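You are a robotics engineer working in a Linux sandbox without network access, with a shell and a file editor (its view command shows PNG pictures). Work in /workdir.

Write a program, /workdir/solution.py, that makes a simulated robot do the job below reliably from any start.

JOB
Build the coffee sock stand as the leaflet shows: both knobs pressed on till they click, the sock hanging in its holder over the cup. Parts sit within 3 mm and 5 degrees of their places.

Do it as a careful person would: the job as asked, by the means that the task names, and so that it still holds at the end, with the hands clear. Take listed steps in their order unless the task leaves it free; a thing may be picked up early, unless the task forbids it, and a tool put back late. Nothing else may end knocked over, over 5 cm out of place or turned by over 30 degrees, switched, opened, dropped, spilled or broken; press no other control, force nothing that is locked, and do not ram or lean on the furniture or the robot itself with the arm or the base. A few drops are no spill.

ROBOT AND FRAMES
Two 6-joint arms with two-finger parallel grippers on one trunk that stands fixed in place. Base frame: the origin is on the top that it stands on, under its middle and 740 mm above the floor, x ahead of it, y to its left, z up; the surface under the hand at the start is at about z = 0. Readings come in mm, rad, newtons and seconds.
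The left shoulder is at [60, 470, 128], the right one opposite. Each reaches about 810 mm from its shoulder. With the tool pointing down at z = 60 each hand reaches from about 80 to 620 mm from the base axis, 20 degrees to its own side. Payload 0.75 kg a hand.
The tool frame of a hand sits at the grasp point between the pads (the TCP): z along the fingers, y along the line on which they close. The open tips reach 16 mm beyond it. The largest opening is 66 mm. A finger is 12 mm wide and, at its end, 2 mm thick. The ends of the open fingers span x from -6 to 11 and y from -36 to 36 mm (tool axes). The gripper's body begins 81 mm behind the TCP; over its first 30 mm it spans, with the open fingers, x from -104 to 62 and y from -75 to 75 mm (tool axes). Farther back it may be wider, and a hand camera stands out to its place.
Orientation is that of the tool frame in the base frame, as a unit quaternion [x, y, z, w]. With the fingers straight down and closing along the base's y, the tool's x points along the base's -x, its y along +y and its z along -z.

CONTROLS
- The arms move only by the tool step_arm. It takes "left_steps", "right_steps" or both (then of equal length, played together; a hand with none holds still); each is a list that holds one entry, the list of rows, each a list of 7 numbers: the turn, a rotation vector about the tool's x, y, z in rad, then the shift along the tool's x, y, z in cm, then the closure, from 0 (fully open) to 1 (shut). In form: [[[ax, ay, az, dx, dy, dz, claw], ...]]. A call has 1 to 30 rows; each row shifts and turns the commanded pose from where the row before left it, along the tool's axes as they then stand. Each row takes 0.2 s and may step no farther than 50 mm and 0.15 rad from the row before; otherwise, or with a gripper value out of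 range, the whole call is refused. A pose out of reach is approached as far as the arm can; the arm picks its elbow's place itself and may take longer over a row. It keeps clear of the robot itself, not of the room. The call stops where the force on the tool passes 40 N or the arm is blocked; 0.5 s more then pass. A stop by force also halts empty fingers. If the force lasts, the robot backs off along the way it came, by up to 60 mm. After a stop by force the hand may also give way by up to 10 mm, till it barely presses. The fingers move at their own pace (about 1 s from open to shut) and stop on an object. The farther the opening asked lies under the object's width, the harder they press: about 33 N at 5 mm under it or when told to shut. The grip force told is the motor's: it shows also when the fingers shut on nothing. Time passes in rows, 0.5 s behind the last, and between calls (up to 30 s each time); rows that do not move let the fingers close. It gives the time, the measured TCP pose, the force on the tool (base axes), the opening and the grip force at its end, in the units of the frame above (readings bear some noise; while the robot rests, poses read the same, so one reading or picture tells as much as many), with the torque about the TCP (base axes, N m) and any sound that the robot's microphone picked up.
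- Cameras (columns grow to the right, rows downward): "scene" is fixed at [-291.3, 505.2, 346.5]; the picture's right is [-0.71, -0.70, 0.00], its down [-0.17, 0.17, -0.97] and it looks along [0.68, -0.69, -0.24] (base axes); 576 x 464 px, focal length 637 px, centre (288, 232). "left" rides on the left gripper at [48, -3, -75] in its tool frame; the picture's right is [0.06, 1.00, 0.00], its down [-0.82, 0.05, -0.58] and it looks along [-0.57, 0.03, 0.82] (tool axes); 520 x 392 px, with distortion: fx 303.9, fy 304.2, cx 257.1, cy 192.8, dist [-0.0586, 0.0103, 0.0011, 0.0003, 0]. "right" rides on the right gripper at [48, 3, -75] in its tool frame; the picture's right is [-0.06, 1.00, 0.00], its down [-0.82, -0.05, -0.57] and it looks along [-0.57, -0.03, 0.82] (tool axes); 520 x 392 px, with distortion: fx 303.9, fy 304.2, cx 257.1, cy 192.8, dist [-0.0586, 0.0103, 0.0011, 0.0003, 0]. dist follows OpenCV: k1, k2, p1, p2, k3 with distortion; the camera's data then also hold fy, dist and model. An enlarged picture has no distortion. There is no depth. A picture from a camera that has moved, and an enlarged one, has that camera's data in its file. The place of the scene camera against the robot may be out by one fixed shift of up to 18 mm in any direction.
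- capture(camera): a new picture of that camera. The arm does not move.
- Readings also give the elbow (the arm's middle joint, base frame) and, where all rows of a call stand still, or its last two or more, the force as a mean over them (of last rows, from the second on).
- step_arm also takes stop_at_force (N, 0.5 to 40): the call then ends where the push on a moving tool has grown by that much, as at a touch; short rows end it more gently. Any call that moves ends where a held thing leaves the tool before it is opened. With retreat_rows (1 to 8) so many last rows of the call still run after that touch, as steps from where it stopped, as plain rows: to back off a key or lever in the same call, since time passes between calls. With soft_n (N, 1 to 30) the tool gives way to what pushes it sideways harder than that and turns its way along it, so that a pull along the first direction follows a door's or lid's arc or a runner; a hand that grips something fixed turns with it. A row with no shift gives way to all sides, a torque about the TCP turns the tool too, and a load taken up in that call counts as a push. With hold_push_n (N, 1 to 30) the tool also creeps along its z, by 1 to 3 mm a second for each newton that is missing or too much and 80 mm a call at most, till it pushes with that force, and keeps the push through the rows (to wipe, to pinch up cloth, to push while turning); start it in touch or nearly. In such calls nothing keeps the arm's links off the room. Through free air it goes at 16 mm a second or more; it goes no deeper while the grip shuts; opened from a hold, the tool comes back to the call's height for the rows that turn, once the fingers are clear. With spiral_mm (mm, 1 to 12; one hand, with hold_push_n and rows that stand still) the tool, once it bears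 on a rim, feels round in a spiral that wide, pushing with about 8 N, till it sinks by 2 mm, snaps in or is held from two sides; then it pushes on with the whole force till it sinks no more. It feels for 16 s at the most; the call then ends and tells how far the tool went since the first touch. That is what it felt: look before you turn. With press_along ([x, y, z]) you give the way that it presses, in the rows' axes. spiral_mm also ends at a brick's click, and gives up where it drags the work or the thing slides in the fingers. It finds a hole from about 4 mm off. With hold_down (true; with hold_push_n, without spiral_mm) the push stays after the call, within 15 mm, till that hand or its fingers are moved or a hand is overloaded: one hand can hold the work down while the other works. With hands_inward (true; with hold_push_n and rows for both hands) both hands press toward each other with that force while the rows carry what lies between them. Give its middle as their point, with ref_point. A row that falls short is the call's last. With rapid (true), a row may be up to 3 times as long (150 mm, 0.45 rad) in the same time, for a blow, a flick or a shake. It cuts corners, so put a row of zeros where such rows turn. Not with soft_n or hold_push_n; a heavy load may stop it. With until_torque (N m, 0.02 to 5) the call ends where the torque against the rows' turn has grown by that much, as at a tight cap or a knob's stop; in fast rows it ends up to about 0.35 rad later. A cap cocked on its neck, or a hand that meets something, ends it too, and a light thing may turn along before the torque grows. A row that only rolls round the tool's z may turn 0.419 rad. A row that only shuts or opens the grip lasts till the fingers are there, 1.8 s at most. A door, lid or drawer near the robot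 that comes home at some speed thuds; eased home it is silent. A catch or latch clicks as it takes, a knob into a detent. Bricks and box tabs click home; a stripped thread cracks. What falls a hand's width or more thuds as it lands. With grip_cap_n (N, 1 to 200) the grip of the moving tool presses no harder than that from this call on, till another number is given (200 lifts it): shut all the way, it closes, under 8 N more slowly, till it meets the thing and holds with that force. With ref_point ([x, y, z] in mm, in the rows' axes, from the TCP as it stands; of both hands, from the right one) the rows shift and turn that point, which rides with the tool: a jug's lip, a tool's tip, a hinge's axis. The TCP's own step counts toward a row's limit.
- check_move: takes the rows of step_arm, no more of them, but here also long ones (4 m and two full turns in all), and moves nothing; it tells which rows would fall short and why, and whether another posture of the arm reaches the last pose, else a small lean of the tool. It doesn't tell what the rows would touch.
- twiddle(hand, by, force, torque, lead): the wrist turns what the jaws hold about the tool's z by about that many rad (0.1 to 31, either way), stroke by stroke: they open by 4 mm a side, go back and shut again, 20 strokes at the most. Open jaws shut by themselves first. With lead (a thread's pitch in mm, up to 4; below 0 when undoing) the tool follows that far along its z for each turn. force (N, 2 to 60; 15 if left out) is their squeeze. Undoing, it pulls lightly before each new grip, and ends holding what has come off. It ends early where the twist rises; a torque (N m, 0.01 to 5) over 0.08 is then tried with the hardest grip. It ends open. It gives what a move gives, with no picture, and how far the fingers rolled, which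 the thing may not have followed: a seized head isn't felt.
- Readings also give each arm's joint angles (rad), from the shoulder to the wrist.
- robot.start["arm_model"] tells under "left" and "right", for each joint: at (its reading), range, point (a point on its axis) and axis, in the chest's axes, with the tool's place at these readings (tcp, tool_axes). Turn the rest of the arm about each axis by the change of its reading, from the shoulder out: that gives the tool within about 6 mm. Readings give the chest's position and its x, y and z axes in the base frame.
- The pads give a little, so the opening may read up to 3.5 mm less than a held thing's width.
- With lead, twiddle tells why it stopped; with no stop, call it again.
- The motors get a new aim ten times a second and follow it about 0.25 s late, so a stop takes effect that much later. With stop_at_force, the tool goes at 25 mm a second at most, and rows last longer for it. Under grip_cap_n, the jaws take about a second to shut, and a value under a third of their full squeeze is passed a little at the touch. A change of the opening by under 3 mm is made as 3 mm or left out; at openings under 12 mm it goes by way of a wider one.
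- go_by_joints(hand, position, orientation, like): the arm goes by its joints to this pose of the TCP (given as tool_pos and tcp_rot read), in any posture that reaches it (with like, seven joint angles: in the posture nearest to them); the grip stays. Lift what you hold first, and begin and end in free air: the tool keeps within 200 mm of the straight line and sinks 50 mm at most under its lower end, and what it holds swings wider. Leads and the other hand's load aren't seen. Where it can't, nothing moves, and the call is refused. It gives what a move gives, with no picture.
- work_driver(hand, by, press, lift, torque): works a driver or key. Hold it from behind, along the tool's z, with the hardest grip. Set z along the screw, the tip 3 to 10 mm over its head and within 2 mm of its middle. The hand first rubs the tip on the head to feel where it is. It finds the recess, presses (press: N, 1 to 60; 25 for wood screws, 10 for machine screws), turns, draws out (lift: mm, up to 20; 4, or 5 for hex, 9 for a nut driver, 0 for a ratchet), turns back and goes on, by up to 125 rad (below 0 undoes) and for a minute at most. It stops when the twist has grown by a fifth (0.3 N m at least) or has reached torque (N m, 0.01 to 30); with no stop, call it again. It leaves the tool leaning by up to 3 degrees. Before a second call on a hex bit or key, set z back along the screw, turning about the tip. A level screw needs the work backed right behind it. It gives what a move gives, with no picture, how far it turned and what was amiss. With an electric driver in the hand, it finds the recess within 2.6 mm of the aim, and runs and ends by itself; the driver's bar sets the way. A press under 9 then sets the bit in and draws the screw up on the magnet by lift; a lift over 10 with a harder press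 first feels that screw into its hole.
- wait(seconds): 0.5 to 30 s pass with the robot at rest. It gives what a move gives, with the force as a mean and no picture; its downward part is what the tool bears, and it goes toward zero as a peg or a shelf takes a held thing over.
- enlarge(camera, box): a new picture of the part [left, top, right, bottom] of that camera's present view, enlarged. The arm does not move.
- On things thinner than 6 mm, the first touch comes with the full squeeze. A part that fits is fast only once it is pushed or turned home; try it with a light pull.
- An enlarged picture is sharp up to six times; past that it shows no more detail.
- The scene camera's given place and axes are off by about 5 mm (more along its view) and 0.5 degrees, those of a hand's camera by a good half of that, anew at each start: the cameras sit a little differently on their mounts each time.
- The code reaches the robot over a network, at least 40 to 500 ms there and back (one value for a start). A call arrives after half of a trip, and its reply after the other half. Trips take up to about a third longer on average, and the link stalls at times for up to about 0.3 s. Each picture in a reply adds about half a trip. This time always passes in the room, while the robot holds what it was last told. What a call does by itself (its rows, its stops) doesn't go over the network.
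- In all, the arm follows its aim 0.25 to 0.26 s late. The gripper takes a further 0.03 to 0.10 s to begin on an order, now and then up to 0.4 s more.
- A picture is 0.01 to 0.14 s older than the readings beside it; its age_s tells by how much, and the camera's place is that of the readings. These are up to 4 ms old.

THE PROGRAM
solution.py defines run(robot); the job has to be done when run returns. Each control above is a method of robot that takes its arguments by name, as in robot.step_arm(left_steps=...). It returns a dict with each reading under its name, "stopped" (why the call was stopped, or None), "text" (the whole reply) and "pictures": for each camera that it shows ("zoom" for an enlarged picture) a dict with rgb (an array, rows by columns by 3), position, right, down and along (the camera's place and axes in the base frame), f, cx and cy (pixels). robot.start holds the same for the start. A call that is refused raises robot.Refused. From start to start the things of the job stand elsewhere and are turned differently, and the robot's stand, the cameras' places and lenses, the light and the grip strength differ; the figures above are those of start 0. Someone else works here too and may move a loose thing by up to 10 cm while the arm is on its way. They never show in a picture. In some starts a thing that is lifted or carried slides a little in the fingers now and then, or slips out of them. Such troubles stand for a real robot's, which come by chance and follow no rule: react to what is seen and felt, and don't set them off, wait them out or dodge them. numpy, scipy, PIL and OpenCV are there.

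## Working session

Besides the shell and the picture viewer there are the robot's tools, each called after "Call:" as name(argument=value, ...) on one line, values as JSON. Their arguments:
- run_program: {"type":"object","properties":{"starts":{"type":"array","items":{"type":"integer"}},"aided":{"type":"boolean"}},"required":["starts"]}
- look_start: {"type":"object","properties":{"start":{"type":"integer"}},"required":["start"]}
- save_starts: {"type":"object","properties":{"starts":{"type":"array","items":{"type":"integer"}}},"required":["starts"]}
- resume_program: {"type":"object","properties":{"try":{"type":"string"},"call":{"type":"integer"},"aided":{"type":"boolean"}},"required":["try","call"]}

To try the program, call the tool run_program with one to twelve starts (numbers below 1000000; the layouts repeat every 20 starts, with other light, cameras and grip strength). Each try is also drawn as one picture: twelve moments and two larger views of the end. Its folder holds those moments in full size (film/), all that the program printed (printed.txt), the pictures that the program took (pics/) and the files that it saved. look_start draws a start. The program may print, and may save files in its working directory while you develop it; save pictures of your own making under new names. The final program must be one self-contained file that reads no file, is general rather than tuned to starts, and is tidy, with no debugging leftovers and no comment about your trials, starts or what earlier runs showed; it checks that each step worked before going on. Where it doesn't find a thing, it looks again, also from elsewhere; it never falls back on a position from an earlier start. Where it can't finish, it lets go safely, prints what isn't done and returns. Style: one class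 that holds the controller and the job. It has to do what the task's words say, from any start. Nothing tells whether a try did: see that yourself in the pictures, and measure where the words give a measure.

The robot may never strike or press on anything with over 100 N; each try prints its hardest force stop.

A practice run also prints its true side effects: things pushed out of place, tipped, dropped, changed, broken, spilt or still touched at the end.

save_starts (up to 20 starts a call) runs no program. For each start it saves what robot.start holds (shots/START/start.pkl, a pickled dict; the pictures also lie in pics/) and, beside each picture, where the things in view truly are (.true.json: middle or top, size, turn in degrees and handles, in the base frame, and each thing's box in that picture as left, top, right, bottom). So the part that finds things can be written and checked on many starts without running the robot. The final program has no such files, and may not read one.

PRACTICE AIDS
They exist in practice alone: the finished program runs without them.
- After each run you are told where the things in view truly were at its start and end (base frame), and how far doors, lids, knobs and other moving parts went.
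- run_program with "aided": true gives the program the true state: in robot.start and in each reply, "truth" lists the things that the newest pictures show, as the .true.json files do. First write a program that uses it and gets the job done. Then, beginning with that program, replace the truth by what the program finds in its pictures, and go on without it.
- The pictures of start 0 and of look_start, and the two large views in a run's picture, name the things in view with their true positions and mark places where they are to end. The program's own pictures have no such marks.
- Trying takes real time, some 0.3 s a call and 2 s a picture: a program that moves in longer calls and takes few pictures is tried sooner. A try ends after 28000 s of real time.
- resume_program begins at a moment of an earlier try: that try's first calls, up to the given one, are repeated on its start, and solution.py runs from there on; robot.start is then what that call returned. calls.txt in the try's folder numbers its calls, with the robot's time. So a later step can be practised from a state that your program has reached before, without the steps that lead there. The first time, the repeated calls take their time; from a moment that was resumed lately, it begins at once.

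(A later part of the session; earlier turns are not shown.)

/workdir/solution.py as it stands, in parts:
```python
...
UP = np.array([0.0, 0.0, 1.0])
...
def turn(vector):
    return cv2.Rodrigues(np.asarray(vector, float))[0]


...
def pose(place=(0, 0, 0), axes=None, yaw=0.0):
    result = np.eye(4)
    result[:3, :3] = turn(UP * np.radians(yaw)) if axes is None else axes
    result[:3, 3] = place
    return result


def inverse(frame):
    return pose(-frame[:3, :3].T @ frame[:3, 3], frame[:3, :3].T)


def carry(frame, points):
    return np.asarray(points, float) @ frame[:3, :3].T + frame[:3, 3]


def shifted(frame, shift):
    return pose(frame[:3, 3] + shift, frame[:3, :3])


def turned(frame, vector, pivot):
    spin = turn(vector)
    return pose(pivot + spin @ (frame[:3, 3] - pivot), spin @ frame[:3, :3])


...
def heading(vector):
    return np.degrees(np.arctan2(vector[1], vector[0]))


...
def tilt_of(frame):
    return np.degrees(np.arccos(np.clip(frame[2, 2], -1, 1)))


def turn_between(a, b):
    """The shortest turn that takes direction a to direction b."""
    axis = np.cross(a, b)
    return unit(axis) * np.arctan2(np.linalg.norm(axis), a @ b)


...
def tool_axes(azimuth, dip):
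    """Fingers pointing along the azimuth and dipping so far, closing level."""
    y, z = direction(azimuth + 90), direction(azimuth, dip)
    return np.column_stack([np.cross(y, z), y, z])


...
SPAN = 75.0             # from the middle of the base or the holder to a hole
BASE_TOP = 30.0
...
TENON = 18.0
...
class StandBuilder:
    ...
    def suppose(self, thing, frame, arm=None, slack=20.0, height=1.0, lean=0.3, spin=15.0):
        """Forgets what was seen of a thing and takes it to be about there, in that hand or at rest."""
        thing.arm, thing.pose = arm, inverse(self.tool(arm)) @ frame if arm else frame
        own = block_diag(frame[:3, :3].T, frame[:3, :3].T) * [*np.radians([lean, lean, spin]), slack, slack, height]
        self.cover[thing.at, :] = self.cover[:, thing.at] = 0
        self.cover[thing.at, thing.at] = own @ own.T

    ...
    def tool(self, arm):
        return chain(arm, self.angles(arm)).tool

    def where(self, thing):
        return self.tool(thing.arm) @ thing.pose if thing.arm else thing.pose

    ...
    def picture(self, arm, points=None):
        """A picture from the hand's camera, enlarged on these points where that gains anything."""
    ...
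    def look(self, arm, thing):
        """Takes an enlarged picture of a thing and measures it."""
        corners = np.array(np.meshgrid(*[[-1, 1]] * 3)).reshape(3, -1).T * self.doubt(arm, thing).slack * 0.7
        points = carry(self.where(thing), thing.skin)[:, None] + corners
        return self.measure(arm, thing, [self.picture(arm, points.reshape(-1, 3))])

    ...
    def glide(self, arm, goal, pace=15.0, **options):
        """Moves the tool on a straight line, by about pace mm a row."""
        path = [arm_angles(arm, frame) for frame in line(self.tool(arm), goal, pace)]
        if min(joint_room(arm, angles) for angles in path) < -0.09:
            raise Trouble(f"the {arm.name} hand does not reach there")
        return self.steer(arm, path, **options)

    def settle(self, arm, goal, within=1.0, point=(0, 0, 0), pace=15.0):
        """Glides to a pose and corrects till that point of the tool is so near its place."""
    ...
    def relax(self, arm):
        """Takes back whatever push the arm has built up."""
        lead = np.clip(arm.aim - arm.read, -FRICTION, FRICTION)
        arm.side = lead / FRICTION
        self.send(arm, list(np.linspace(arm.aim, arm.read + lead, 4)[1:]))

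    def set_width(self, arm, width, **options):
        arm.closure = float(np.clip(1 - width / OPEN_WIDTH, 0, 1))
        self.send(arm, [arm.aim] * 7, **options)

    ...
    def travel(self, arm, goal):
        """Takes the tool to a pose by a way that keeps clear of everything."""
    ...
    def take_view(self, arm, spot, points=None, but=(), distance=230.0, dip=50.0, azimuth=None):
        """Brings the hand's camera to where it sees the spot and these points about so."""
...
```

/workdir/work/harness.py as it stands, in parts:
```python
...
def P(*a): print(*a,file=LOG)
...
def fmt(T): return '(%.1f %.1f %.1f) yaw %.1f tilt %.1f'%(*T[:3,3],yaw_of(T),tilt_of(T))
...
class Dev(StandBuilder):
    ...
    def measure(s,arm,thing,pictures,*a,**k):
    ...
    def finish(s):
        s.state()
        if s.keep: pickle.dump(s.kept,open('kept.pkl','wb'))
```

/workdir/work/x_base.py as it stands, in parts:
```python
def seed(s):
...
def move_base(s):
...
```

```bash
cd /workdir/work; cat > x_post.py <<'EOF'
def upright(frame): return turned(frame,turn_between(frame[:3,2],UP),frame[:3,3])
def at_point(s,thing,p): return carry(s.where(thing),p)
def ball(c,r): return c+r*np.vstack([np.eye(3),-np.eye(3)])
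def do_post(s,post,x,dip=70,zg=178):
    a,e=s.left,s.right
    p=post.pose[:3,3]; az=heading(p-a.shoulder)
    s.take_view(a,p+UP*120,but=[post],distance=250,dip=45); s.look(a,post)
    def grip(): return pose(post.pose[:3,3]+post.pose[:3,2]*zg,tool_axes(az,dip))
    s.set_width(a,50)
    s.travel(a,grip()@pose((0,0,-60))); s.look(a,post)
    s.settle(a,grip(),1.5); s.look(a,post); s.settle(a,grip(),1.5); s.set_width(a,0); s.relax(a)
    s.suppose(post,post.pose,a,slack=3,height=2,lean=2,spin=1); a.load=post
    s.glide(a,shifted(s.tool(a),UP*45),8); s.look(a,post); P('in hand',fmt(post.pose))
    hole=lambda: at_point(s,s.base,(x,0,BASE_TOP))
    az2=heading(hole()-a.shoulder)
    axes=turn(UP*np.radians(az2-az))@upright(s.where(post))[:3,:3]
    s.travel(a,pose(hole()+UP*(TENON+25),axes)@inverse(post.pose))
    s.take_view(e,hole()+UP*30,but=[post,s.base],distance=230,dip=40)
    def watch():
        wide=s.picture(e); near=s.picture(e,ball(hole()+UP*15,32))
        s.measure(e,s.base,[wide,near]); s.measure(e,post,[wide,near])
        tip=at_point(s,post,(0,0,-TENON)); P('TIP-HOLE',tip-hole(),'tilt %.1f'%tilt_of(s.where(post)))
    def goal(h): return pose(hole()+UP*h,upright(s.where(post))[:3,:3])@inverse(post.pose)
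    tip=lambda: carry(post.pose,(0,0,-TENON))
    watch(); s.settle(a,goal(TENON+10),1.0,tip()); watch(); s.settle(a,goal(TENON+4),0.8,tip()); watch()
    for h in (14,8,2,0,-3,-3):
        s.glide(a,goal(h),3); watch()
    s.relax(a); s.suppose(post,upright(s.where(post)),slack=3,height=5,lean=2); a.load=None
    s.set_width(a,50); watch()
    s.glide(a,s.tool(a)@pose((0,0,-60))); watch()
def run(robot):
    s=Dev(robot)
    try:
        seed(s); move_base(s)
        sg=np.sign(s.base.pose[0,0])
        ps=sorted(s.posts,key=lambda p:p.pose[1,3])
        do_post(s,ps[0],SPAN*sg); do_post(s,ps[1],-SPAN*sg)
    except Exception: P(traceback.format_exc()); print(traceback.format_exc())
    s.finish()
EOF
cat src/*.py harness.py x_base.py x_post.py > ../solution.py
```

```text
(no output)
```

Call:
run_program(starts=[8], aided=true)

```text
start 8: the program ran to its end; ended at 198 s after 171 calls; force stops 0; side effects: none; picture: runs/013_start8/film.png
truly, at the start (base frame, mm): sock stand base middle [278.0, -46.0, 18.0], turned 58.0 degrees; turned post middle [350.0, 245.0, 121.0], turned -90.0 degrees; turned post middle [350.0, 170.0, 121.0], turned -90.0 degrees; sock holder middle [244.0, -289.0, 26.0], turned -90.0 degrees; coffee sock middle [359.0, -278.0, 71.0], turned -90.0 degrees; little enamel cup middle [262.0, 168.0, 39.0], turned 105.0 degrees; post knob middle [225.0, 255.0, 24.0], turned -90.0 degrees; post knob middle [283.0, 255.0, 24.0], turned -90.0 degrees; post board middle [290.0, 190.0, 15.0], turned -90.0 degrees; sock board middle [299.0, -289.0, 55.0], turned -90.0 degrees; sock stand leaflet middle [630.0, -11.0, 133.0], turned -91.0 degrees
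truly, at the end (base frame, mm): sock stand base middle [235.0, -42.0, 18.0], turned -8.0 degrees; turned post middle [57.0, 44.0, 14.0], turned -157.0 degrees; turned post middle [309.0, -52.0, 121.0], turned -109.0 degrees; sock holder middle [244.0, -289.0, 26.0], turned -90.0 degrees; coffee sock middle [359.0, -278.0, 71.0], turned -90.0 degrees; little enamel cup middle [262.0, 168.0, 39.0], turned 105.0 degrees; post knob middle [225.0, 255.0, 24.0], turned -90.0 degrees; post knob middle [283.0, 255.0, 24.0], turned -90.0 degrees; sock board middle [299.0, -289.0, 55.0], turned -90.0 degrees; post board middle [290.0, 190.0, 15.0], turned -90.0 degrees
```

```bash
cd /workdir/runs/; awk '/^  #55 /{c++} c>=1' 013_start8/log.txt | cut -c1-215 | grep -v '^    [a-z]* (' | head -90
```

```text
  #55 t77 l 6 rows [275.4 253.3 268.1] lag [-8 22  5  5 -9 -4] F [0.4 0.4 3.8] w 66.0 0.2   
#56 MEAS left post ok sup 0.79 n 270 slack 11.2 sur 2 off [-0.1 -0.4 -0. ] [-0.9 -0.   0.1] -> (348.0 171.4 29.7) yaw -91.3 tilt 0.2 [([350.0, 170.0, 121.0], -90.0, 0)] 0.2s
  #57 t80 l 7 rows [276.2 252.4 266.7] lag [-6 22 -2  3  0 -1] F [ 1.1 -0.8  5.7] w 50.0 0.0   
  #58 t82 l 7 rows [332.5 186.9 261.6] lag [ -5  19 -14   3  -4  -5] F [-4.1  4.9 -3.7] w 50.0 0.1   
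#59 MEAS left post ok sup 0.64 n 176 slack 8.2 sur 2 off [0.2 0.2 3.3] [-0.2 -0.5  1.1] -> (348.3 171.1 29.8) yaw -91.2 tilt 0.1 [([350.0, 170.0, 121.0], -90.0, 0)] 0.3s
  #60 t84 l 5 rows [349.7 169.1 210.9] lag [-3 15  9 -1 -7  0] F [ 0.3 -1.5  3.8] w 50.0 0.1   
  #61 t85 l 2 rows [347.5 170.4 205.2] lag [ 0 -7  6 -4 -3  2] F [ 4.3 -5.7  3.4] w 50.0 0.1   
  #62 t86 l 2 rows [348.1 172.2 204.9] lag [ -2 -11  -8   3   2  -4] F [ 0.6 -3.3 -2.7] w 50.0 0.0   
  #63 t87 l 2 rows [347.7 171.2 205.5] lag [ -5 -14 -11   5   2  -7] F [ 3.  -2.8 -1.5] w 50.0 0.1   
#64 MEAS left post ok sup 0.78 n 176 slack 6.8 sur 3 off [ 0.1  0.  -9. ] [-0.1 -1.  -0.1] -> (348.5 170.7 29.8) yaw -92.2 tilt 0.1 [([350.0, 170.0, 121.0], -90.0, 0)] 0.1s
  #65 t88 l 2 rows [348.2 170.9 206.5] lag [ -6 -16 -13   4   6  -5] F [ 0.3  1.1 -5.7] w 50.0 0.1   
  #66 t91 l 7 rows [347.8 171.3 206.9] lag [ -6 -16 -11   4   1  -5] F [-0.1  0.4  0.1] w 25.6 27.9   
  #67 t92 l 3 rows [347.8 171.3 206.3] lag [-2 -9 -7  3  3 -6] F [ 0.8 -2.2  0.1] w 25.6 28.0   
  #68 t94 l 7 rows [347.7 171.8 244.1] lag [ -3 -13 -21   3  11  -5] F [-0.1 -0.6 -6. ] w 25.6 28.1   
#69 MEAS left post ok sup 0.78 n 162 slack 10.1 sur 0 off [-0.3 -0.4 -0. ] [ 1.2 -0.8 -0.7] -> (347.9 172.3 67.2) yaw -92.2 tilt 0.3 [([350.0, 171.0, 159.0], -90.0, 0)] 0.1s
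in hand (57.7 0.4 167.2) yaw -132.3 tilt 160.9
  #70 t97 l 12 rows [307.1 -50.7 257.7] lag [-1  3  4 -3 -4  1] F [-6.2 14.  -8.7] w 25.6 28.4   
  #71 t100 r 10 rows [ 242.6 -171.5  188.9] lag [ 0 14  7  4 -1 -3] F [1.1 0.5 3.7] w 66.0 0.0   
#73 MEAS right base ok sup 0.73 n 351 slack 9.2 sur 3 off [-0.1 -0.3 -0.8] [ 0.4 -0.3  0.5] -> (233.4 -42.3 -0.1) yaw -8.0 tilt 0.1 [([235.0, -42.0, 18.0], -8.0, 0)] 0.3s
#73 MEAS right post ok sup 0.65 n 258 slack 10.0 sur 16 off [-1.8  0.8 -0.1] [ 1.5  0.4 -0.2] -> (307.9 -53.4 81.3) yaw -110.8 tilt 0.9 [([309.0, -52.0, 172.0], -109.0, 0)] 0.6s
TIP-HOLE [ 0.2 -0.9 33.1] tilt 0.9
  #74 t102 l 3 rows [309.4 -53.4 225.3] lag [ -1 -19 -10  -5   7   0] F [  7.1 -16.3   8.1] w 25.6 27.9   
  #75 t104 l 2 rows [307.  -51.4 236.6] lag [ -1 -22  -6 -12  -4   0] F [-1.   5.6 -6.1] w 25.6 28.4   
  #76 t104 l 2 rows [307.3 -54.  233.6] lag [ -1 -26   5  -9  -7   0] F [  6.6 -15.    4.9] w 25.6 28.0   
  #77 t106 l 2 rows [307.6 -52.8 230. ] lag [  0 -25 -11  -4   6  -1] F [  8.3 -17.3   5.4] w 25.6 28.1   
  #78 t107 l 2 rows [307.2 -52.9 235.6] lag [  1 -21 -19  -5   7  -3] F [-0.2  0.8 -5.1] w 25.6 28.2   
#80 MEAS right base ok sup 0.79 n 335 slack 3.5 sur 1 off [-0.  -0.2 -0.1] [-0.  -0.1  0.1] -> (233.2 -42.3 0.1) yaw -8.1 tilt 0.2 [([235.0, -42.0, 18.0], -8.0, 0)] 0.1s
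#80 MEAS right post ok sup 0.51 n 303 slack 7.9 sur 5 off [ 0.8  0.  -2.1] [-0.2  1.9 -1.7] -> (307.1 -51.1 57.1) yaw -111.0 tilt 0.4 [([308.0, -53.0, 149.0], -109.0, 1)] 0.7s
TIP-HOLE [-0.4  1.9  8.9] tilt 0.4
  #81 t109 l 2 rows [307.5 -53.3 227.2] lag [  2 -30  -6 -11  -1  -2] F [  7.7 -17.5   5.9] w 25.6 28.0   
  #82 t110 l 2 rows [307.4 -53.1 227.2] lag [  4 -35  -2 -13  -4  -2] F [-2.3  3.4 -6.5] w 25.6 28.5   
  #83 t111 l 2 rows [307.  -53.3 227.2] lag [  6 -40   2 -13  -7  -2] F [ 2.7 -6.4 -1.2] w 25.6 28.1   
  #84 t112 l 2 rows [307.3 -53.1 234. ] lag [  3 -29  -4  -6   4  -2] F [  7.4 -16.3   6.3] w 25.6 27.9   
  #85 t113 l 2 rows [308.5 -50.1 235.4] lag [ -2   0 -13  -5   5  -2] F [-4.  11.4 -8.7] w 25.6 28.2   
  #86 t114 l 2 rows [307.1 -52.7 235. ] lag [ -2   4   1 -13  -5  -2] F [-6.1 14.5 -7.6] w 25.6 27.8   
  #87 t115 l 2 rows [306.4 -53.1 229.4] lag [  0   5   7 -11  -5  -2] F [-3.9  8.4 -4.8] w 25.6 27.4   
  #88 t116 l 2 rows [306.3 -53.4 227.3] lag [ 2  4 -1 -3 -1 -4] F [ 3.  -6.   4.9] w 25.6 27.9   
#90 MEAS right base ok sup 0.75 n 306 slack 3.1 sur 4 off [-0.  -0.2 -0.3] [0.1 0.1 0.1] -> (233.0 -42.4 0.1) yaw -8.2 tilt 0.1 [([235.0, -42.0, 18.0], -8.0, 0)] 0.1s
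#90 MEAS right post ok sup 0.60 n 374 slack 7.4 sur 6 off [-0.5  0.3  3.1] [ 0.7  0.6 -0.3] -> (305.8 -54.1 51.4) yaw -110.9 tilt 0.4 [([308.0, -54.0, 143.0], -109.0, 0)] 0.6s
TIP-HOLE [-1.5 -1.   3. ] tilt 0.4
  #91 t118 l 4 rows [308.4 -53.6 217.4] lag [ -2 -26  12  -2  -8  -3] F [  6.5 -12.9   5. ] w 25.6 27.1   
#93 MEAS right base ok sup 0.78 n 324 slack 2.9 sur 18 off [-0.6 -0.2 -0.1] [ 0.2  0.6 -0.3] -> (232.7 -42.2 0.1) yaw -8.2 tilt 0.2 [([235.0, -42.0, 18.0], -8.0, 0)] 0.1s
#93 MEAS right post FAIL sup 0.35 n 211 slack 4.6 sur -1 off [0. 0. 0.] [0. 0. 0.] -> (307.9 -52.2 40.5) yaw -110.9 tilt 0.5 [([310.0, -54.0, 132.0], -109.0, 1)] 0.3s
TIP-HOLE [ 1.   0.9 -7.9] tilt 0.5
  #94 t120 l 2 rows [307.6 -52.7 208.2] lag [ -4 -36  10  -3 -10  -8] F [  8.3 -16.9   5.1] w 25.6 27.7   
#96 MEAS right base ok sup 0.88 n 316 slack 2.7 sur 22 off [-0.7 -0.2 -0.1] [ 0.2  0.7 -0.4] -> (232.3 -42.0 0.2) yaw -8.3 tilt 0.2 [([235.0, -42.0, 18.0], -8.0, 0)] 0.1s
#96 MEAS right post ok sup 0.51 n 319 slack 6.0 sur 33 off [  0.3   0.  -12.4] [ 0.2 -1.5  0.1] -> (306.7 -50.8 30.6) yaw -112.8 tilt 0.9 [([309.0, -53.0, 123.0], -109.0, 1)] 0.3s
TIP-HOLE [  0.7   1.8 -17.9] tilt 0.9
  #97 t122 l 3 rows [306.1 -51.9 207.5] lag [ -4 -36   3 -11  -4  -7] F [  8.2 -16.3   4.6] w 25.6 27.9   
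#99 MEAS right base ok sup 0.88 n 314 slack 2.6 sur 17 off [-0.6 -0.2 -0.1] [ 0.2  0.7 -0.5] -> (231.6 -41.6 0.2) yaw -8.1 tilt 0.2 [([235.0, -42.0, 18.0], -8.0, 0)] 0.1s
#99 MEAS right post ok sup 0.58 n 360 slack 5.1 sur 1 off [ 0.1  0.1 -0.5] [-0.7 -0.2  0.7] -> (306.0 -51.5 30.7) yaw -112.7 tilt 0.2 [([308.0, -53.0, 123.0], -109.0, 0)] 0.3s
TIP-HOLE [  0.3   0.7 -17.8] tilt 0.2
  #100 t124 l 2 rows [305.7 -51.9 208.5] lag [ -4 -38   9 -12  -9  -7] F [  7.6 -13.5   4.2] w 25.6 28.2   
#102 MEAS right base ok sup 0.88 n 312 slack 2.5 sur 12 off [-0.5 -0.2 -0. ] [ 0.2  0.7 -0.5] -> (231.4 -41.6 0.2) yaw -8.1 tilt 0.3 [([235.0, -42.0, 18.0], -8.0, 0)] 0.1s
#102 MEAS right post FAIL sup 0.38 n 240 slack 3.6 sur -1 off [0. 0. 0.] [0. 0. 0.] -> (306.1 -52.0 31.6) yaw -112.7 tilt 0.1 [([308.0, -53.0, 123.0], -109.0, 0)] 0.3s
TIP-HOLE [  0.6   0.1 -16.9] tilt 0.1
  #103 t126 l 3 rows [305.3 -51.4 206. ] lag [ -5 -36  12 -13 -12  -6] F [  8.2 -15.4   5.2] w 25.6 28.0   
#105 MEAS right base ok sup 0.89 n 320 slack 2.4 sur 12 off [-0.5 -0.2 -0.1] [ 0.2  0.6 -0.4] -> (231.1 -41.5 0.2) yaw -8.2 tilt 0.3 [([235.0, -42.0, 18.0], -8.0, 0)] 0.2s
#105 MEAS right post FAIL sup 0.36 n 226 slack 4.8 sur -1 off [0. 0. 0.] [0. 0. 0.] -> (305.6 -51.7 29.1) yaw -112.6 tilt 0.0 [([308.0, -53.0, 121.0], -109.0, 0)] 0.3s
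TIP-HOLE [  0.3   0.3 -19.4] tilt 0.0
  #106 t128 l 2 rows [305.2 -51.5 206.5] lag [ -5 -23   0 -13   0  -6] F [  8.  -14.6   6.2] w 25.6 28.4   
#108 MEAS right base ok sup 0.88 n 313 slack 2.4 sur 6 off [-0.3 -0.1  0. ] [ 0.2  0.5 -0.4] -> (231.0 -41.4 0.2) yaw -8.1 tilt 0.3 [([235.0, -42.0, 18.0], -8.0, 0)] 0.2s
#108 MEAS right post FAIL sup 0.54 n 337 slack 5.6 sur 76 off [ 2.2 -0.8  1.8] [-5.2 -5.6  8.6] -> (306.2 -53.2 29.6) yaw -112.5 tilt 0.5 [([308.0, -53.0, 121.0], -109.0, 0)] 0.4s
TIP-HOLE [  1.1  -1.4 -18.9] tilt 0.5
  #109 t130 l 3 rows [305.1 -51.  206.6] lag [-2 -6 -5 -4  3 -4] F [-1.9  5.5 -5.8] w 25.6 28.3   
  #110 t132 l 7 rows [304.9 -50.5 206.5] lag [-2 -6 -5 -4  0 -4] F [-3.8  7.3 -5.1] w 49.6 0.1   
#112 MEAS right base ok sup 0.88 n 313 slack 2.3 sur 6 off [-0.3 -0.1 -0. ] [ 0.1  0.5 -0.3] -> (230.9 -41.4 0.2) yaw -8.1 tilt 0.3 [([235.0, -42.0, 18.0], -8.0, 0)] 0.1s
#112 MEAS right post ok sup 0.47 n 297 slack 16.2 sur 32 off [ 2.8 -3.1 40.3] [ -9.6 -12.1  17. ] -> (301.4 -58.8 42.2) yaw -74.4 tilt 3.6 [([309.0, -52.0, 121.0], -109.0, 0)] 0.7s
TIP-HOLE [-5.3 -8.2 -6.2] tilt 3.6
  #113 t135 l 5 rows [298.7 -32.6 248.7] lag [  0 -29 -14  -6   2  -1] F [ 0.1  0.2 -5.6] w 49.6 0.1   
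#115 MEAS right base ok sup 0.88 n 312 slack 2.2 sur 6 off [-0.3 -0.1 -0. ] [ 0.2  0.6 -0.4] -> (233.1 -39.2 0.1) yaw -8.1 tilt 0.3 [([235.0, -42.0, 18.0], -8.0, 0)] 0.1s
#115 MEAS right post ok sup 0.46 n 301 slack 6.5 sur 4 off [ 0.4 -0.3  2.1] [-2.1 -3.5  4.1] -> (301.4 -58.9 43.9) yaw -73.4 tilt 3.8 [([309.0, -52.0, 121.0], -109.0, 0)] 0.8s
TIP-HOLE [-6.2 -9.6 -4.6] tilt 3.8
  #116 t141 l 17 rows [264.  321.9 275.2] lag [-10  -2  -1   6   1 -10] F [ 4.1 -4.   5.5] w 49.6 0.0   
#117 MEAS left post ok sup 0.79 n 265 slack 11.4 sur 1 off [-0.2 -0.2  0.1] [-0.3  0.3 -0.3] -> (348.4 249.5 29.8) yaw -89.4 tilt 0.2 [([350.0, 245.0, 121.0], -90.0, 0)] 0.2s
  #118 t143 l 7 rows [264.3 321.9 275.5] lag [-10  -2  -1   6   1 -10] F [ 3.3 -3.4  4.5] w 49.6 0.1   
  #119 t145 l 5 rows [331.3 263.3 264.3] lag [-14  17 -12   9  -3 -14] F [-3.1  3.2 -1.9] w 49.6 0.2   
#120 MEAS left post ok sup 0.68 n 167 slack 8.3 sur 2 off [ 0.1  0.4 -2.7] [-1.1 -0.1  0.4] -> (348.4 249.3 29.8) yaw -90.0 tilt 0.1 [([350.0, 245.0, 121.0], -90.0, 0)] 0.3s
  #121 t147 l 6 rows [348.6 245.7 208.7] lag [-10  12   5   9   2 -14] F [ 0.  -1.5  4.2] w 49.6 0.0   
  #122 t148 l 2 rows [348.4 249.5 205.8] lag [ -3 -11   4   5   8  -6] F [ 6.3 -4.3  1.8] w 49.6 0.0   
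#123 MEAS left post ok sup 0.69 n 155 slack 6.8 sur 4 off [0.2 0.2 9.7] [ 0.6 -0.8 -0.7] -> (348.6 249.0 29.9) yaw -89.1 tilt 0.1 [([350.0, 245.0, 121.0], -90.0, 0)] 0.3s
  #124 t150 l 2 rows [347.7 249.3 205.8] lag [ -6 -13 -10   6   8  -8] F [ 1.7 -1.6 -4. ] w 49.6 0.1   
  #125 t152 l 7 rows [347.7 249.3 205.8] lag [ -6 -13 -10   6   8  -8] F [ 1.3 -1.2 -1.5] w 25.6 28.0   
  #126 t153 l 3 rows [347.7 249.3 205.8] lag [-2 -9 -5  3  3 -4] F [ 0.5 -1.5 -0.5] w 25.6 28.2   
  #127 t155 l 7 rows [348.5 250.7 245.8] lag [ -9 -11 -18   7  12 -10] F [ 0.  -1.5 -5.2] w 25.6 27.8   
#128 MEAS left post ok sup 0.68 n 146 slack 10.1 sur 0 off [-0.  -0.2  0. ] [ 0.9 -0.6 -0.5] -> (349.1 250.1 69.6) yaw -89.0 tilt 0.1 [([350.0, 246.0, 161.0], -90.0, 0)] 0.1s
in hand (57.6 1.0 166.5) yaw -127.6 tilt 160.6
  #129 t159 l 16 rows [157.8 -24.9 250.9] lag [  1  11 -17 -11   0   5] F [-1.   9.9 -4.3] w 25.6 27.5   
  #130 t162 r 9 rows [ 169.3 -130.6  160.1] lag [ -6  17   7  13  -4 -19] F [0.9 0.1 3.2] w 66.0 0.0   
#132 MEAS right base ok sup 0.63 n 357 slack 7.0 sur 27 off [-0.   0.8  0.6] [-1.  -0.6 -0. ] -> (234.1 -38.1 0.2) yaw -7.9 tilt 0.3 [([235.0, -42.0, 18.0], -8.0, 0)] 0.5s
```

```bash
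cd /workdir/work; ls -la . src; wc -l src/*.py *.py; cat src/10_geom.py src/20_shapes.py src/25_parts.py
```

```text
.:
total 61144
drwxr-xr-x 3 agent agent     4096 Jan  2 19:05 .
drwxr-xr-x 8 agent agent     4096 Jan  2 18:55 ..
-rw-r--r-- 1 agent agent     2441 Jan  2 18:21 calib.py
-rw-r--r-- 1 agent agent     2451 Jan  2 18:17 dev.py
-rw-r--r-- 1 agent agent 36994314 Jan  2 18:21 fits.pkl
-rw-r--r-- 1 agent agent  1600512 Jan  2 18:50 g.png
-rw-r--r-- 1 agent agent  1424063 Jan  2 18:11 g2.png
-rw-r--r-- 1 agent agent      492 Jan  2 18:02 grid.py
-rw-r--r-- 1 agent agent     3918 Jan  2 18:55 harness.py
-rw-r--r-- 1 agent agent   409927 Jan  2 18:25 kin.pkl
-rw-r--r-- 1 agent agent      640 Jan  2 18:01 list.py
-rw-r--r-- 1 agent agent  2932720 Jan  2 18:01 m_left0.png
-rw-r--r-- 1 agent agent  2849777 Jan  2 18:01 m_left1.png
-rw-r--r-- 1 agent agent  2863395 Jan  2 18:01 m_right0.png
-rw-r--r-- 1 agent agent  2968868 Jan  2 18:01 m_right1.png
-rw-r--r-- 1 agent agent  4355742 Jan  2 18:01 m_scene0.png
-rw-r--r-- 1 agent agent  4146322 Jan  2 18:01 m_scene1.png
-rw-r--r-- 1 agent agent     1631 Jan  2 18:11 meas.py
-rw-r--r-- 1 agent agent      853 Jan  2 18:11 meas2.py
-rw-r--r-- 1 agent agent     2342 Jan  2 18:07 mini.py
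-rw-r--r-- 1 agent agent     1290 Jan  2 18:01 mont.py
-rw-r--r-- 1 agent agent   519014 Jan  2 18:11 rect0.png
-rw-r--r-- 1 agent agent   150777 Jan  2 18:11 rect1.png
-rw-r--r-- 1 agent agent   412336 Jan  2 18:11 rect2.png
-rw-r--r-- 1 agent agent   855877 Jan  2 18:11 rect3.png
drwxr-xr-x 2 agent agent     4096 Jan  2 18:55 src
-rw-r--r-- 1 agent agent     1063 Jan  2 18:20 t1.py
-rw-r--r-- 1 agent agent     1199 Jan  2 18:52 t10.py
-rw-r--r-- 1 agent agent     2769 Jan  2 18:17 t2.py
-rw-r--r-- 1 agent agent      523 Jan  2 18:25 t3.py
-rw-r--r-- 1 agent agent     1254 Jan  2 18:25 t4.py
-rw-r--r-- 1 agent agent     2185 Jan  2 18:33 t5.py
-rw-r--r-- 1 agent agent     1403 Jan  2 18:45 t6.py
-rw-r--r-- 1 agent agent     1085 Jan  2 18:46 t7.py
-rw-r--r-- 1 agent agent      886 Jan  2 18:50 t8.py
-rw-r--r-- 1 agent agent     1718 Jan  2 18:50 t9.py
-rw-r--r-- 1 agent agent     2598 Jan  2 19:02 x_base.py
-rw-r--r-- 1 agent agent     1145 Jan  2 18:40 x_fric.py
-rw-r--r-- 1 agent agent     1927 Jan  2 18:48 x_grip.py
-rw-r--r-- 1 agent agent     2147 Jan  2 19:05 x_post.py

src:
total 68
drwxr-xr-x 2 agent agent  4096 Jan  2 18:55 .
drwxr-xr-x 3 agent agent  4096 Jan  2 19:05 ..
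-rw-r--r-- 1 agent agent  2089 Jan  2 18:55 10_geom.py
-rw-r--r-- 1 agent agent  8634 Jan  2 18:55 20_shapes.py
-rw-r--r-- 1 agent agent  4679 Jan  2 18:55 25_parts.py
-rw-r--r-- 1 agent agent 11727 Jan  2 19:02 30_vision.py
-rw-r--r-- 1 agent agent  6006 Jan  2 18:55 40_arm.py
-rw-r--r-- 1 agent agent 14382 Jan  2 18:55 50_core.py
   83 src/10_geom.py
  174 src/20_shapes.py
   81 src/25_parts.py
  222 src/30_vision.py
  130 src/40_arm.py
  274 src/50_core.py
   39 calib.py
   47 dev.py
   10 grid.py
   60 harness.py
   13 list.py
   31 meas.py
   14 meas2.py
   41 mini.py
   22 mont.py
   18 t1.py
   17 t10.py
   42 t2.py
   12 t3.py
   22 t4.py
   39 t5.py
   27 t6.py
   20 t7.py
   18 t8.py
   29 t9.py
   38 x_base.py
   23 x_fric.py
   29 x_grip.py
   39 x_post.py
 1614 total
from types import SimpleNamespace as Bag

import cv2
import numpy as np
from scipy.linalg import block_diag
from scipy.spatial.transform import Rotation

# ---------------------------------------------------------------------------
# Poses: 4 x 4 matrices, in mm
# ---------------------------------------------------------------------------

UP = np.array([0.0, 0.0, 1.0])


def unit(v):
    return v / np.maximum(np.linalg.norm(v, axis=-1, keepdims=True), 1e-12)


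def turn(vector):
    return cv2.Rodrigues(np.asarray(vector, float))[0]


def turn_vector(matrix):
    return Rotation.from_matrix(matrix[:3, :3]).as_rotvec()


def pose(place=(0, 0, 0), axes=None, yaw=0.0):
    result = np.eye(4)
    result[:3, :3] = turn(UP * np.radians(yaw)) if axes is None else axes
    result[:3, 3] = place
    return result


def inverse(frame):
    return pose(-frame[:3, :3].T @ frame[:3, 3], frame[:3, :3].T)


def carry(frame, points):
    return np.asarray(points, float) @ frame[:3, :3].T + frame[:3, 3]


def shifted(frame, shift):
    return pose(frame[:3, 3] + shift, frame[:3, :3])


def turned(frame, vector, pivot):
    spin = turn(vector)
    return pose(pivot + spin @ (frame[:3, 3] - pivot), spin @ frame[:3, :3])


def wrap(degrees, period=360.0):
    return (degrees + period / 2) % period - period / 2


def heading(vector):
    return np.degrees(np.arctan2(vector[1], vector[0]))


def yaw_of(frame):
    return heading(frame[:3, 0])


def tilt_of(frame):
    return np.degrees(np.arccos(np.clip(frame[2, 2], -1, 1)))


def turn_between(a, b):
    """The shortest turn that takes direction a to direction b."""
    axis = np.cross(a, b)
    return unit(axis) * np.arctan2(np.linalg.norm(axis), a @ b)


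def direction(azimuth, dip=0.0):
    a, d = np.radians([azimuth, dip])
    return np.array([np.cos(a) * np.cos(d), np.sin(a) * np.cos(d), -np.sin(d)])


def tool_axes(azimuth, dip):
    """Fingers pointing along the azimuth and dipping so far, closing level."""
    y, z = direction(azimuth + 90), direction(azimuth, dip)
    return np.column_stack([np.cross(y, z), y, z])


# ---------------------------------------------------------------------------
# Shapes: unions of turned profiles and drilled blocks, with a paint on each face
# ---------------------------------------------------------------------------

(NONE, ORANGE, BLUE, YELLOW, BROWN, SIDE, DARK, RED, CLOTH, ENAMEL, LINING, STEEL, BOARD,
 BLACK, TAN, GREY) = range(16)


def lathe(rows, frame=None, edges=True):
    """Rows are (radius, height, paint of the face up to the next row), the solid to the left."""
    rows = np.array(rows, float)
    return Bag(kind="lathe", r=rows[:, 0], z=rows[:, 1], paint=rows[:-1, 2].astype(int),
               frame=np.eye(4) if frame is None else frame, edges=edges)


def block(low, high, paints, holes=(), edges=True, taper=None):
    """Paints are those of the faces across x, y and z; holes are (x, y, radius).
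    With taper, the top face spans that ((x, y), (x, y)) instead."""
    ends = np.array([low, high], float)
    spans = (ends, ends if taper is None else np.array(taper, float))
    corners = np.array([[[(spans[k][i, 0], spans[k][j, 1], ends[k, 2]) for k in (0, 1)]
                         for j in (0, 1)] for i in (0, 1)])
    faces = np.array([np.take(corners, side, axis) for axis in range(3) for side in (0, 1)])
    middles = faces.mean((1, 2))
    normals = unit(np.cross(faces[:, 1, 1] - faces[:, 0, 0], faces[:, 1, 0] - faces[:, 0, 1]))
    normals *= np.sign(np.sum(normals * (middles - middles.mean(0)), 1))[:, None]
    return Bag(kind="block", corners=corners, normals=normals, levels=np.sum(normals * middles, 1),
               paint=np.repeat(np.broadcast_to(paints, 3), 2), holes=holes, frame=np.eye(4), edges=edges)


def rod(start, end, radius, paint, edges=True):
    start, end = np.array(start, float), np.array(end, float)
    length = np.linalg.norm(end - start)
    frame = pose(start, turn(turn_between(UP, unit(end - start))))
    return lathe([(0, 0, paint), (radius, 0, paint), (radius, length, paint), (0, length, paint)],
                 frame, edges)


def cast_lathe(part, eye, rays):
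    r0, r1, z0, z1 = part.r[:-1], part.r[1:], part.z[:-1], part.z[1:]
    flat = np.abs(z1 - z0) < 1e-6
    slope = (r1 - r0) / np.where(flat, 1, z1 - z0)
    dx, dy, dz = rays[:, 0:1], rays[:, 1:2], rays[:, 2:3] + 1e-12
    at_eye = r0 + slope * (eye[2] - z0)
    a = dx * dx + dy * dy - (slope * dz) ** 2 + 1e-12
    b = eye[0] * dx + eye[1] * dy - at_eye * slope * dz
    square = b * b - a * (eye[0] ** 2 + eye[1] ** 2 - at_eye ** 2)
    root = np.sqrt(np.maximum(square, 0))
    depth = (z0 - eye[2]) / dz
    out = np.hypot(eye[0] + depth * dx, eye[1] + depth * dy)
    depth = np.where(flat & (depth > 0) & ((out - r0) * (out - r1) <= 0), depth, np.inf)
    for t in ((-b - root) / a, (-b + root) / a):
        z = eye[2] + t * dz
        hit = ~flat & (square > 0) & (t > 0) & ((z - z0) * (z - z1) <= 0)
        depth = np.where(hit, np.minimum(depth, t), depth)
    return depth.min(1), part.paint[depth.argmin(1)]


def cast_block(part, eye, rays):
    slope = rays @ part.normals.T + 1e-12
    t = (part.levels - part.normals @ eye) / slope
    near = np.where(slope < 0, t, -1e6)
    depth, face = near.max(1), near.argmax(1)
    hit = (depth < np.where(slope > 0, t, np.inf).min(1)) & (depth > 0)
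    spot = eye + depth[:, None] * rays
    for x, y, radius in part.holes:
        hit &= np.hypot(spot[:, 0] - x, spot[:, 1] - y) > radius
    return np.where(hit, depth, np.inf), part.paint[face]


def cast(bodies, eye, rays):
    """Depth and paint of what each ray meets first among the (shape, pose) pairs."""
    depth, paint = np.full(len(rays), np.inf), np.full(len(rays), NONE)
    for shape, frame in bodies:
        for part in shape:
            back = inverse(frame @ part.frame)
            caster = cast_lathe if part.kind == "lathe" else cast_block
            d, p = caster(part, carry(back, eye), rays @ back[:3, :3].T)
            nearer = d < depth
            depth, paint = np.where(nearer, d, depth), np.where(nearer, p, paint)
    return depth, paint


def lathe_edges(part, eye, gap):
    points, tangents = [], []
    faces = unit(np.column_stack([np.diff(part.z), -np.diff(part.r)]))
    away, bearing = np.hypot(eye[0], eye[1]), np.arctan2(eye[1], eye[0])
    for i, (r, z) in enumerate(zip(part.r, part.z)):
        if r < 0.5:
            continue
        angle = np.linspace(0, 2 * np.pi, int(np.clip(2 * np.pi * r / gap, 16, 160)), False)
        beside = [j for j in (i - 1, i) if 0 <= j < len(faces)]
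        facing = np.array([faces[j, 0] * (away * np.cos(angle - bearing) - r)
                           + faces[j, 1] * (eye[2] - z) > 0 for j in beside])
        if len(beside) == 2:
            painted = part.paint[i - 1] != part.paint[i]
            angle = angle[facing.any(0) if painted else facing[0] != facing[1]]
        points.append(np.column_stack([r * np.cos(angle), r * np.sin(angle), z + 0 * angle]))
        tangents.append(np.column_stack([-np.sin(angle), np.cos(angle), 0 * angle]))
    for j, (out, up) in enumerate(faces):
        length = np.hypot(part.r[j + 1] - part.r[j], part.z[j + 1] - part.z[j])
        cosine = (out * part.r[j] - up * (eye[2] - part.z[j])) / (out * away + 1e-9)
        if out < 0.05 or abs(cosine) >= 1 or length < 1:
            continue
        count = int(np.ceil(length / gap))
        share = (np.arange(count)[:, None] + 0.5) / count
        for angle in bearing + np.arccos(cosine) * np.array([-1, 1]):
            a, b = (np.array([part.r[k] * np.cos(angle), part.r[k] * np.sin(angle), part.z[k]])
                    for k in (j, j + 1))
            points.append(a + share * (b - a))
            tangents.append(np.tile(unit(b - a), (count, 1)))
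    return np.vstack(points), np.vstack(tangents)


def block_edges(part, eye, gap):
    points, tangents = [np.zeros((0, 3))], [np.zeros((0, 3))]
    facing = (part.normals @ eye > part.levels).reshape(3, 2)
    for axis, u, v in ((0, 1, 2), (1, 2, 0), (2, 0, 1)):
        for i, j in ((0, 0), (0, 1), (1, 0), (1, 1)):
            if facing[u, i] or facing[v, j]:
                a, b = part.corners.transpose(u, v, axis, 3)[i, j]
                count = int(np.ceil(np.linalg.norm(b - a) / (1.5 * gap)))
                points.append(np.linspace(a, b, 2 * count + 1)[1::2])
                tangents.append(np.tile(unit(b - a), (count, 1)))
    return np.vstack(points), np.vstack(tangents)


def shape_edges(shape, frame, eye, gap):
    """Points and tangents on the outlines and paint borders of a shape, as seen from the eye."""
    points, tangents = [], []
    for part in shape:
        if part.edges:
            place = frame @ part.frame
            finder = lathe_edges if part.kind == "lathe" else block_edges
            p, t = finder(part, carry(inverse(place), eye), gap)
            points.append(carry(place, p))
            tangents.append(t @ place[:3, :3].T)
    return np.vstack(points), np.vstack(tangents)


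def skin(shape, gap=12.0):
    """Points spread over the surface of a shape."""
    points = []
    for part in shape:
        if part.kind == "block":
            shares = [np.linspace(0, 1, 2 + int(size // gap)) for size in np.ptp(part.corners, axis=(0, 1, 2))]
            grid = np.stack(np.meshgrid(*shares), -1).reshape(-1, 3)
            grid = grid[np.any(grid % 1 == 0, 1)]
            local = np.einsum("ni,nj,nk,ijkc->nc", *(np.column_stack([1 - g, g]) for g in grid.T), part.corners)
        else:
            along = np.cumsum([0, *np.hypot(np.diff(part.r), np.diff(part.z))])
            stops = np.linspace(0, along[-1], 2 + int(along[-1] // (gap / 2)))
            local = np.array([(r * np.cos(a), r * np.sin(a), z)
                              for r, z in zip(np.interp(stops, along, part.r), np.interp(stops, along, part.z))
                              for a in np.linspace(0, 2 * np.pi, 1 + int(2 * np.pi * r // gap), False) + z])
        points.append(carry(part.frame, local))
    return np.vstack(points)


def distances(shape, frame, points):
    """How far each point at least is from a shape; a turned part counts as its enclosing tube."""
    nearest = np.full(len(points), np.inf)
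    for part in shape:
        local = carry(inverse(frame @ part.frame), points)
        if part.kind == "block":
            away = (part.normals @ local.T - part.levels[:, None]).max(0)
        else:
            r, z = np.hypot(local[:, 0], local[:, 1]), local[:, 2]
            away = np.max([r - part.r.max(), (part.r.min() or -np.inf) - r,
                           z - part.z.max(), part.z.min() - z], 0)
        nearest = np.minimum(nearest, away)
    return nearest


# The kit. Each part's origin is in the middle of the face that it rests on when built in.
SPAN = 75.0             # from the middle of the base or the holder to a hole
BASE_TOP = 30.0
POST_SHOULDER = 175.0
POST_TIP = 200.0
TENON = 18.0
HOLDER_THICK = 12.0
BOARD_TOP = 10.0
HANDLE_TURN = -65.0     # how the leaflet turns both handles from the line of the posts


def make_post(a=6.6, b=13.6, c=83.8, d=90.9, e=161.3, f=168.4, rc=13.15, rb=12.55, rn=9.8, rp=5.8, rt=6.8, n0=18.6, n1=28., n2=51., dr=0.3):
    return [lathe([(0, -TENON, ORANGE), (rt - 1.5, -TENON, ORANGE), (rt, -TENON + 2, ORANGE), (rt, 0, ORANGE)]),
            lathe([(0, 0, ORANGE),
        (rc, 0, ORANGE), (rc, a - .01, BLUE), (rc + dr, a, BLUE), (rc + dr, b, BLUE), (rc, b + .01, ORANGE), (rc, n0, ORANGE), (rn, n1, ORANGE),
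        (rb, n2, ORANGE), (rb, c - .01, YELLOW), (rb + dr, c, YELLOW), (rb + dr, d, YELLOW), (rb, d + .01, ORANGE), (rb, 175 - n2, ORANGE), (rn, 175 - n1, ORANGE),
        (rc, 175 - n0, ORANGE), (rc, e - .01, BLUE), (rc + dr, e, BLUE), (rc + dr, f, BLUE), (rc, f + .01, ORANGE), (rc, 175, ORANGE), (0, 175, ORANGE)]),
            lathe([(rp, 175, ORANGE), (rp, 197.5, ORANGE), (rp - 1.5, 200, ORANGE), (0, 200, ORANGE)])]


def make_base(ro=38.1, ri=30.5, ch=1.2, h=36.0, rh=7.2, span=75.0, top=30., co=0.7, L=99.5, W=59.7):
    return [block((-L, -W, 0), (L, W, top), (BROWN, SIDE, BROWN), [(-span, 0, rh), (span, 0, rh)]),
            lathe([(ro, top, YELLOW), (ro, h - co, YELLOW), (ro - co, h, YELLOW), (ri + ch, h, YELLOW), (ri, h - ch, YELLOW), (ri, top, YELLOW)]),
            *(lathe([(rh, top, DARK), (rh, 10, DARK), (0, 10, DARK)], pose((x, 0, 0))) for x in (-span, span))]


def make_holder(ro=48.0, ri=34.1, w=16.2, rh=6.9, span=75.0, L=93.3):
    return [lathe([(ri, 0, ORANGE), (ro, 0, ORANGE), (ro, 12, ORANGE), (ri, 12, ORANGE), (ri, 0, ORANGE)]),
            block((44, -w, 0), (L, w, 12), ORANGE, [(span, 0, rh)]),
            block((-L, -w, 0), (-44, w, 12), ORANGE, [(-span, 0, rh)]),
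            *(lathe([(rh, 12, ORANGE), (rh, 0, ORANGE)], pose((x, 0, 0))) for x in (-span, span))]


def make_knob(r=13.0, r1=12.6, r2=12.2, z2=22.0, r3=7.0, z3=26.0, z1=14.):
    return [lathe([(0, 0, RED), (r, 0, RED), (r, z1, RED), (r1, z1 + .1, RED), (r2, z2, RED), (r3, z3, RED), (0, 27, RED)])]


def make_cup(r=29.0, ri=26.1, rb=26.8, zb=3.0, zi=57.4, ct=0.7):
    return [lathe([(0, 0, ENAMEL), (rb, 0, ENAMEL), (r, zb, ENAMEL), (r, 58 - ct, ENAMEL), (r - ct, 58, ENAMEL), (ri + .5, 58, ENAMEL), (ri, zi, LINING),
                   (ri, 3, LINING), (0, 3, LINING)])]


def make_ear(x1=45., z1=50., x2=57., z2=45., x3=61., z3=33., x4=56., z4=21., x5=44., z5=15., z0=48., z6=13., r=5.):
    p = [(28, 0, z0), (x1, 0, z1), (x2, 0, z2), (x3, 0, z3), (x4, 0, z4), (x5, 0, z5), (28, 0, z6)]
    return [rod(a, b, r, ENAMEL) for a, b in zip(p, p[1:])]


def make_sock(ro=38.0, ri=28.0, zt=5.3, c=1.6, r0=29.5, z1=-45., r1=25.8, z2=-80., r2=13.6, r3=5., h0=54.3, h1=104.2, hz=12.3, hr=6.3):
    return [lathe([(0, -97, CLOTH), (r3, -97, CLOTH), (r2, z2, CLOTH), (r1, z1, CLOTH), (r0, 0, LINING), (ri, 0, LINING), (r1 - 2, z1, LINING), (0, -90, LINING)]),
            lathe([(ri, 0, CLOTH), (ro - c, 0, CLOTH), (ro, c, CLOTH), (ro, zt - c, CLOTH), (ro - c, zt, CLOTH),
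                   (ri + c, zt, CLOTH), (ri, zt - c, LINING), (ri, 0, LINING)]),
            rod((h0, 0, hz), (h1, 0, hz), hr, ORANGE)]


POST, BASE, HOLDER, KNOB, SOCK = make_post(), make_base(), make_holder(), make_knob(), make_sock()
CUP = make_cup() + make_ear()
SOCKET = [lathe([(13.8, -20, TAN), (13.8, 0, TAN), (0, 0, TAN)])]
CAN = [lathe([(37.5, -100, STEEL), (37.5, 0, STEEL), (35, 0, STEEL), (35, -100, STEEL)])]
POST_BOARD = [block((-100, -100, 0), (100, 100, BOARD_TOP), BOARD)]
SOCK_BOARD = [block((-110, -110, 0), (110, 110, BOARD_TOP), BOARD)]
ROOM = [block((-500, -900, -50), (1000, 900, 0), NONE), rod((0, 0, 0), (0, 0, 900), 50, NONE)]

# The gripper, in tool axes.
OPEN_WIDTH = 66.0
PALM = [block((-20, -75, -112), (20, 75, -81), GREY), block((-34, -75, -114), (34, 75, -100), GREY),
        block((-36, -18, -150), (20, 18, -114), GREY), block((20, -12, -95), (63, 12, -73), GREY),
        block((-107, -22, -150), (-36, 22, -103), GREY)]


def fingers(width):
    def span(side, inner, outer):
        return sorted([side * (width / 2 + inner), side * (width / 2 + outer)])

    tips, roots = [], []
    for side in (-1, 1):
        (a, b), (c, d) = span(side, 7, 29), span(side, -0.5, 1)
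        tips.append(block((-26.9, a, -50), (22.1, b, 16), GREY, taper=((-1.3, c), (8.7, d))))
        roots.append(block((-28, a, -81), (28, b, -50), GREY, edges=False))
    return tips + roots
```

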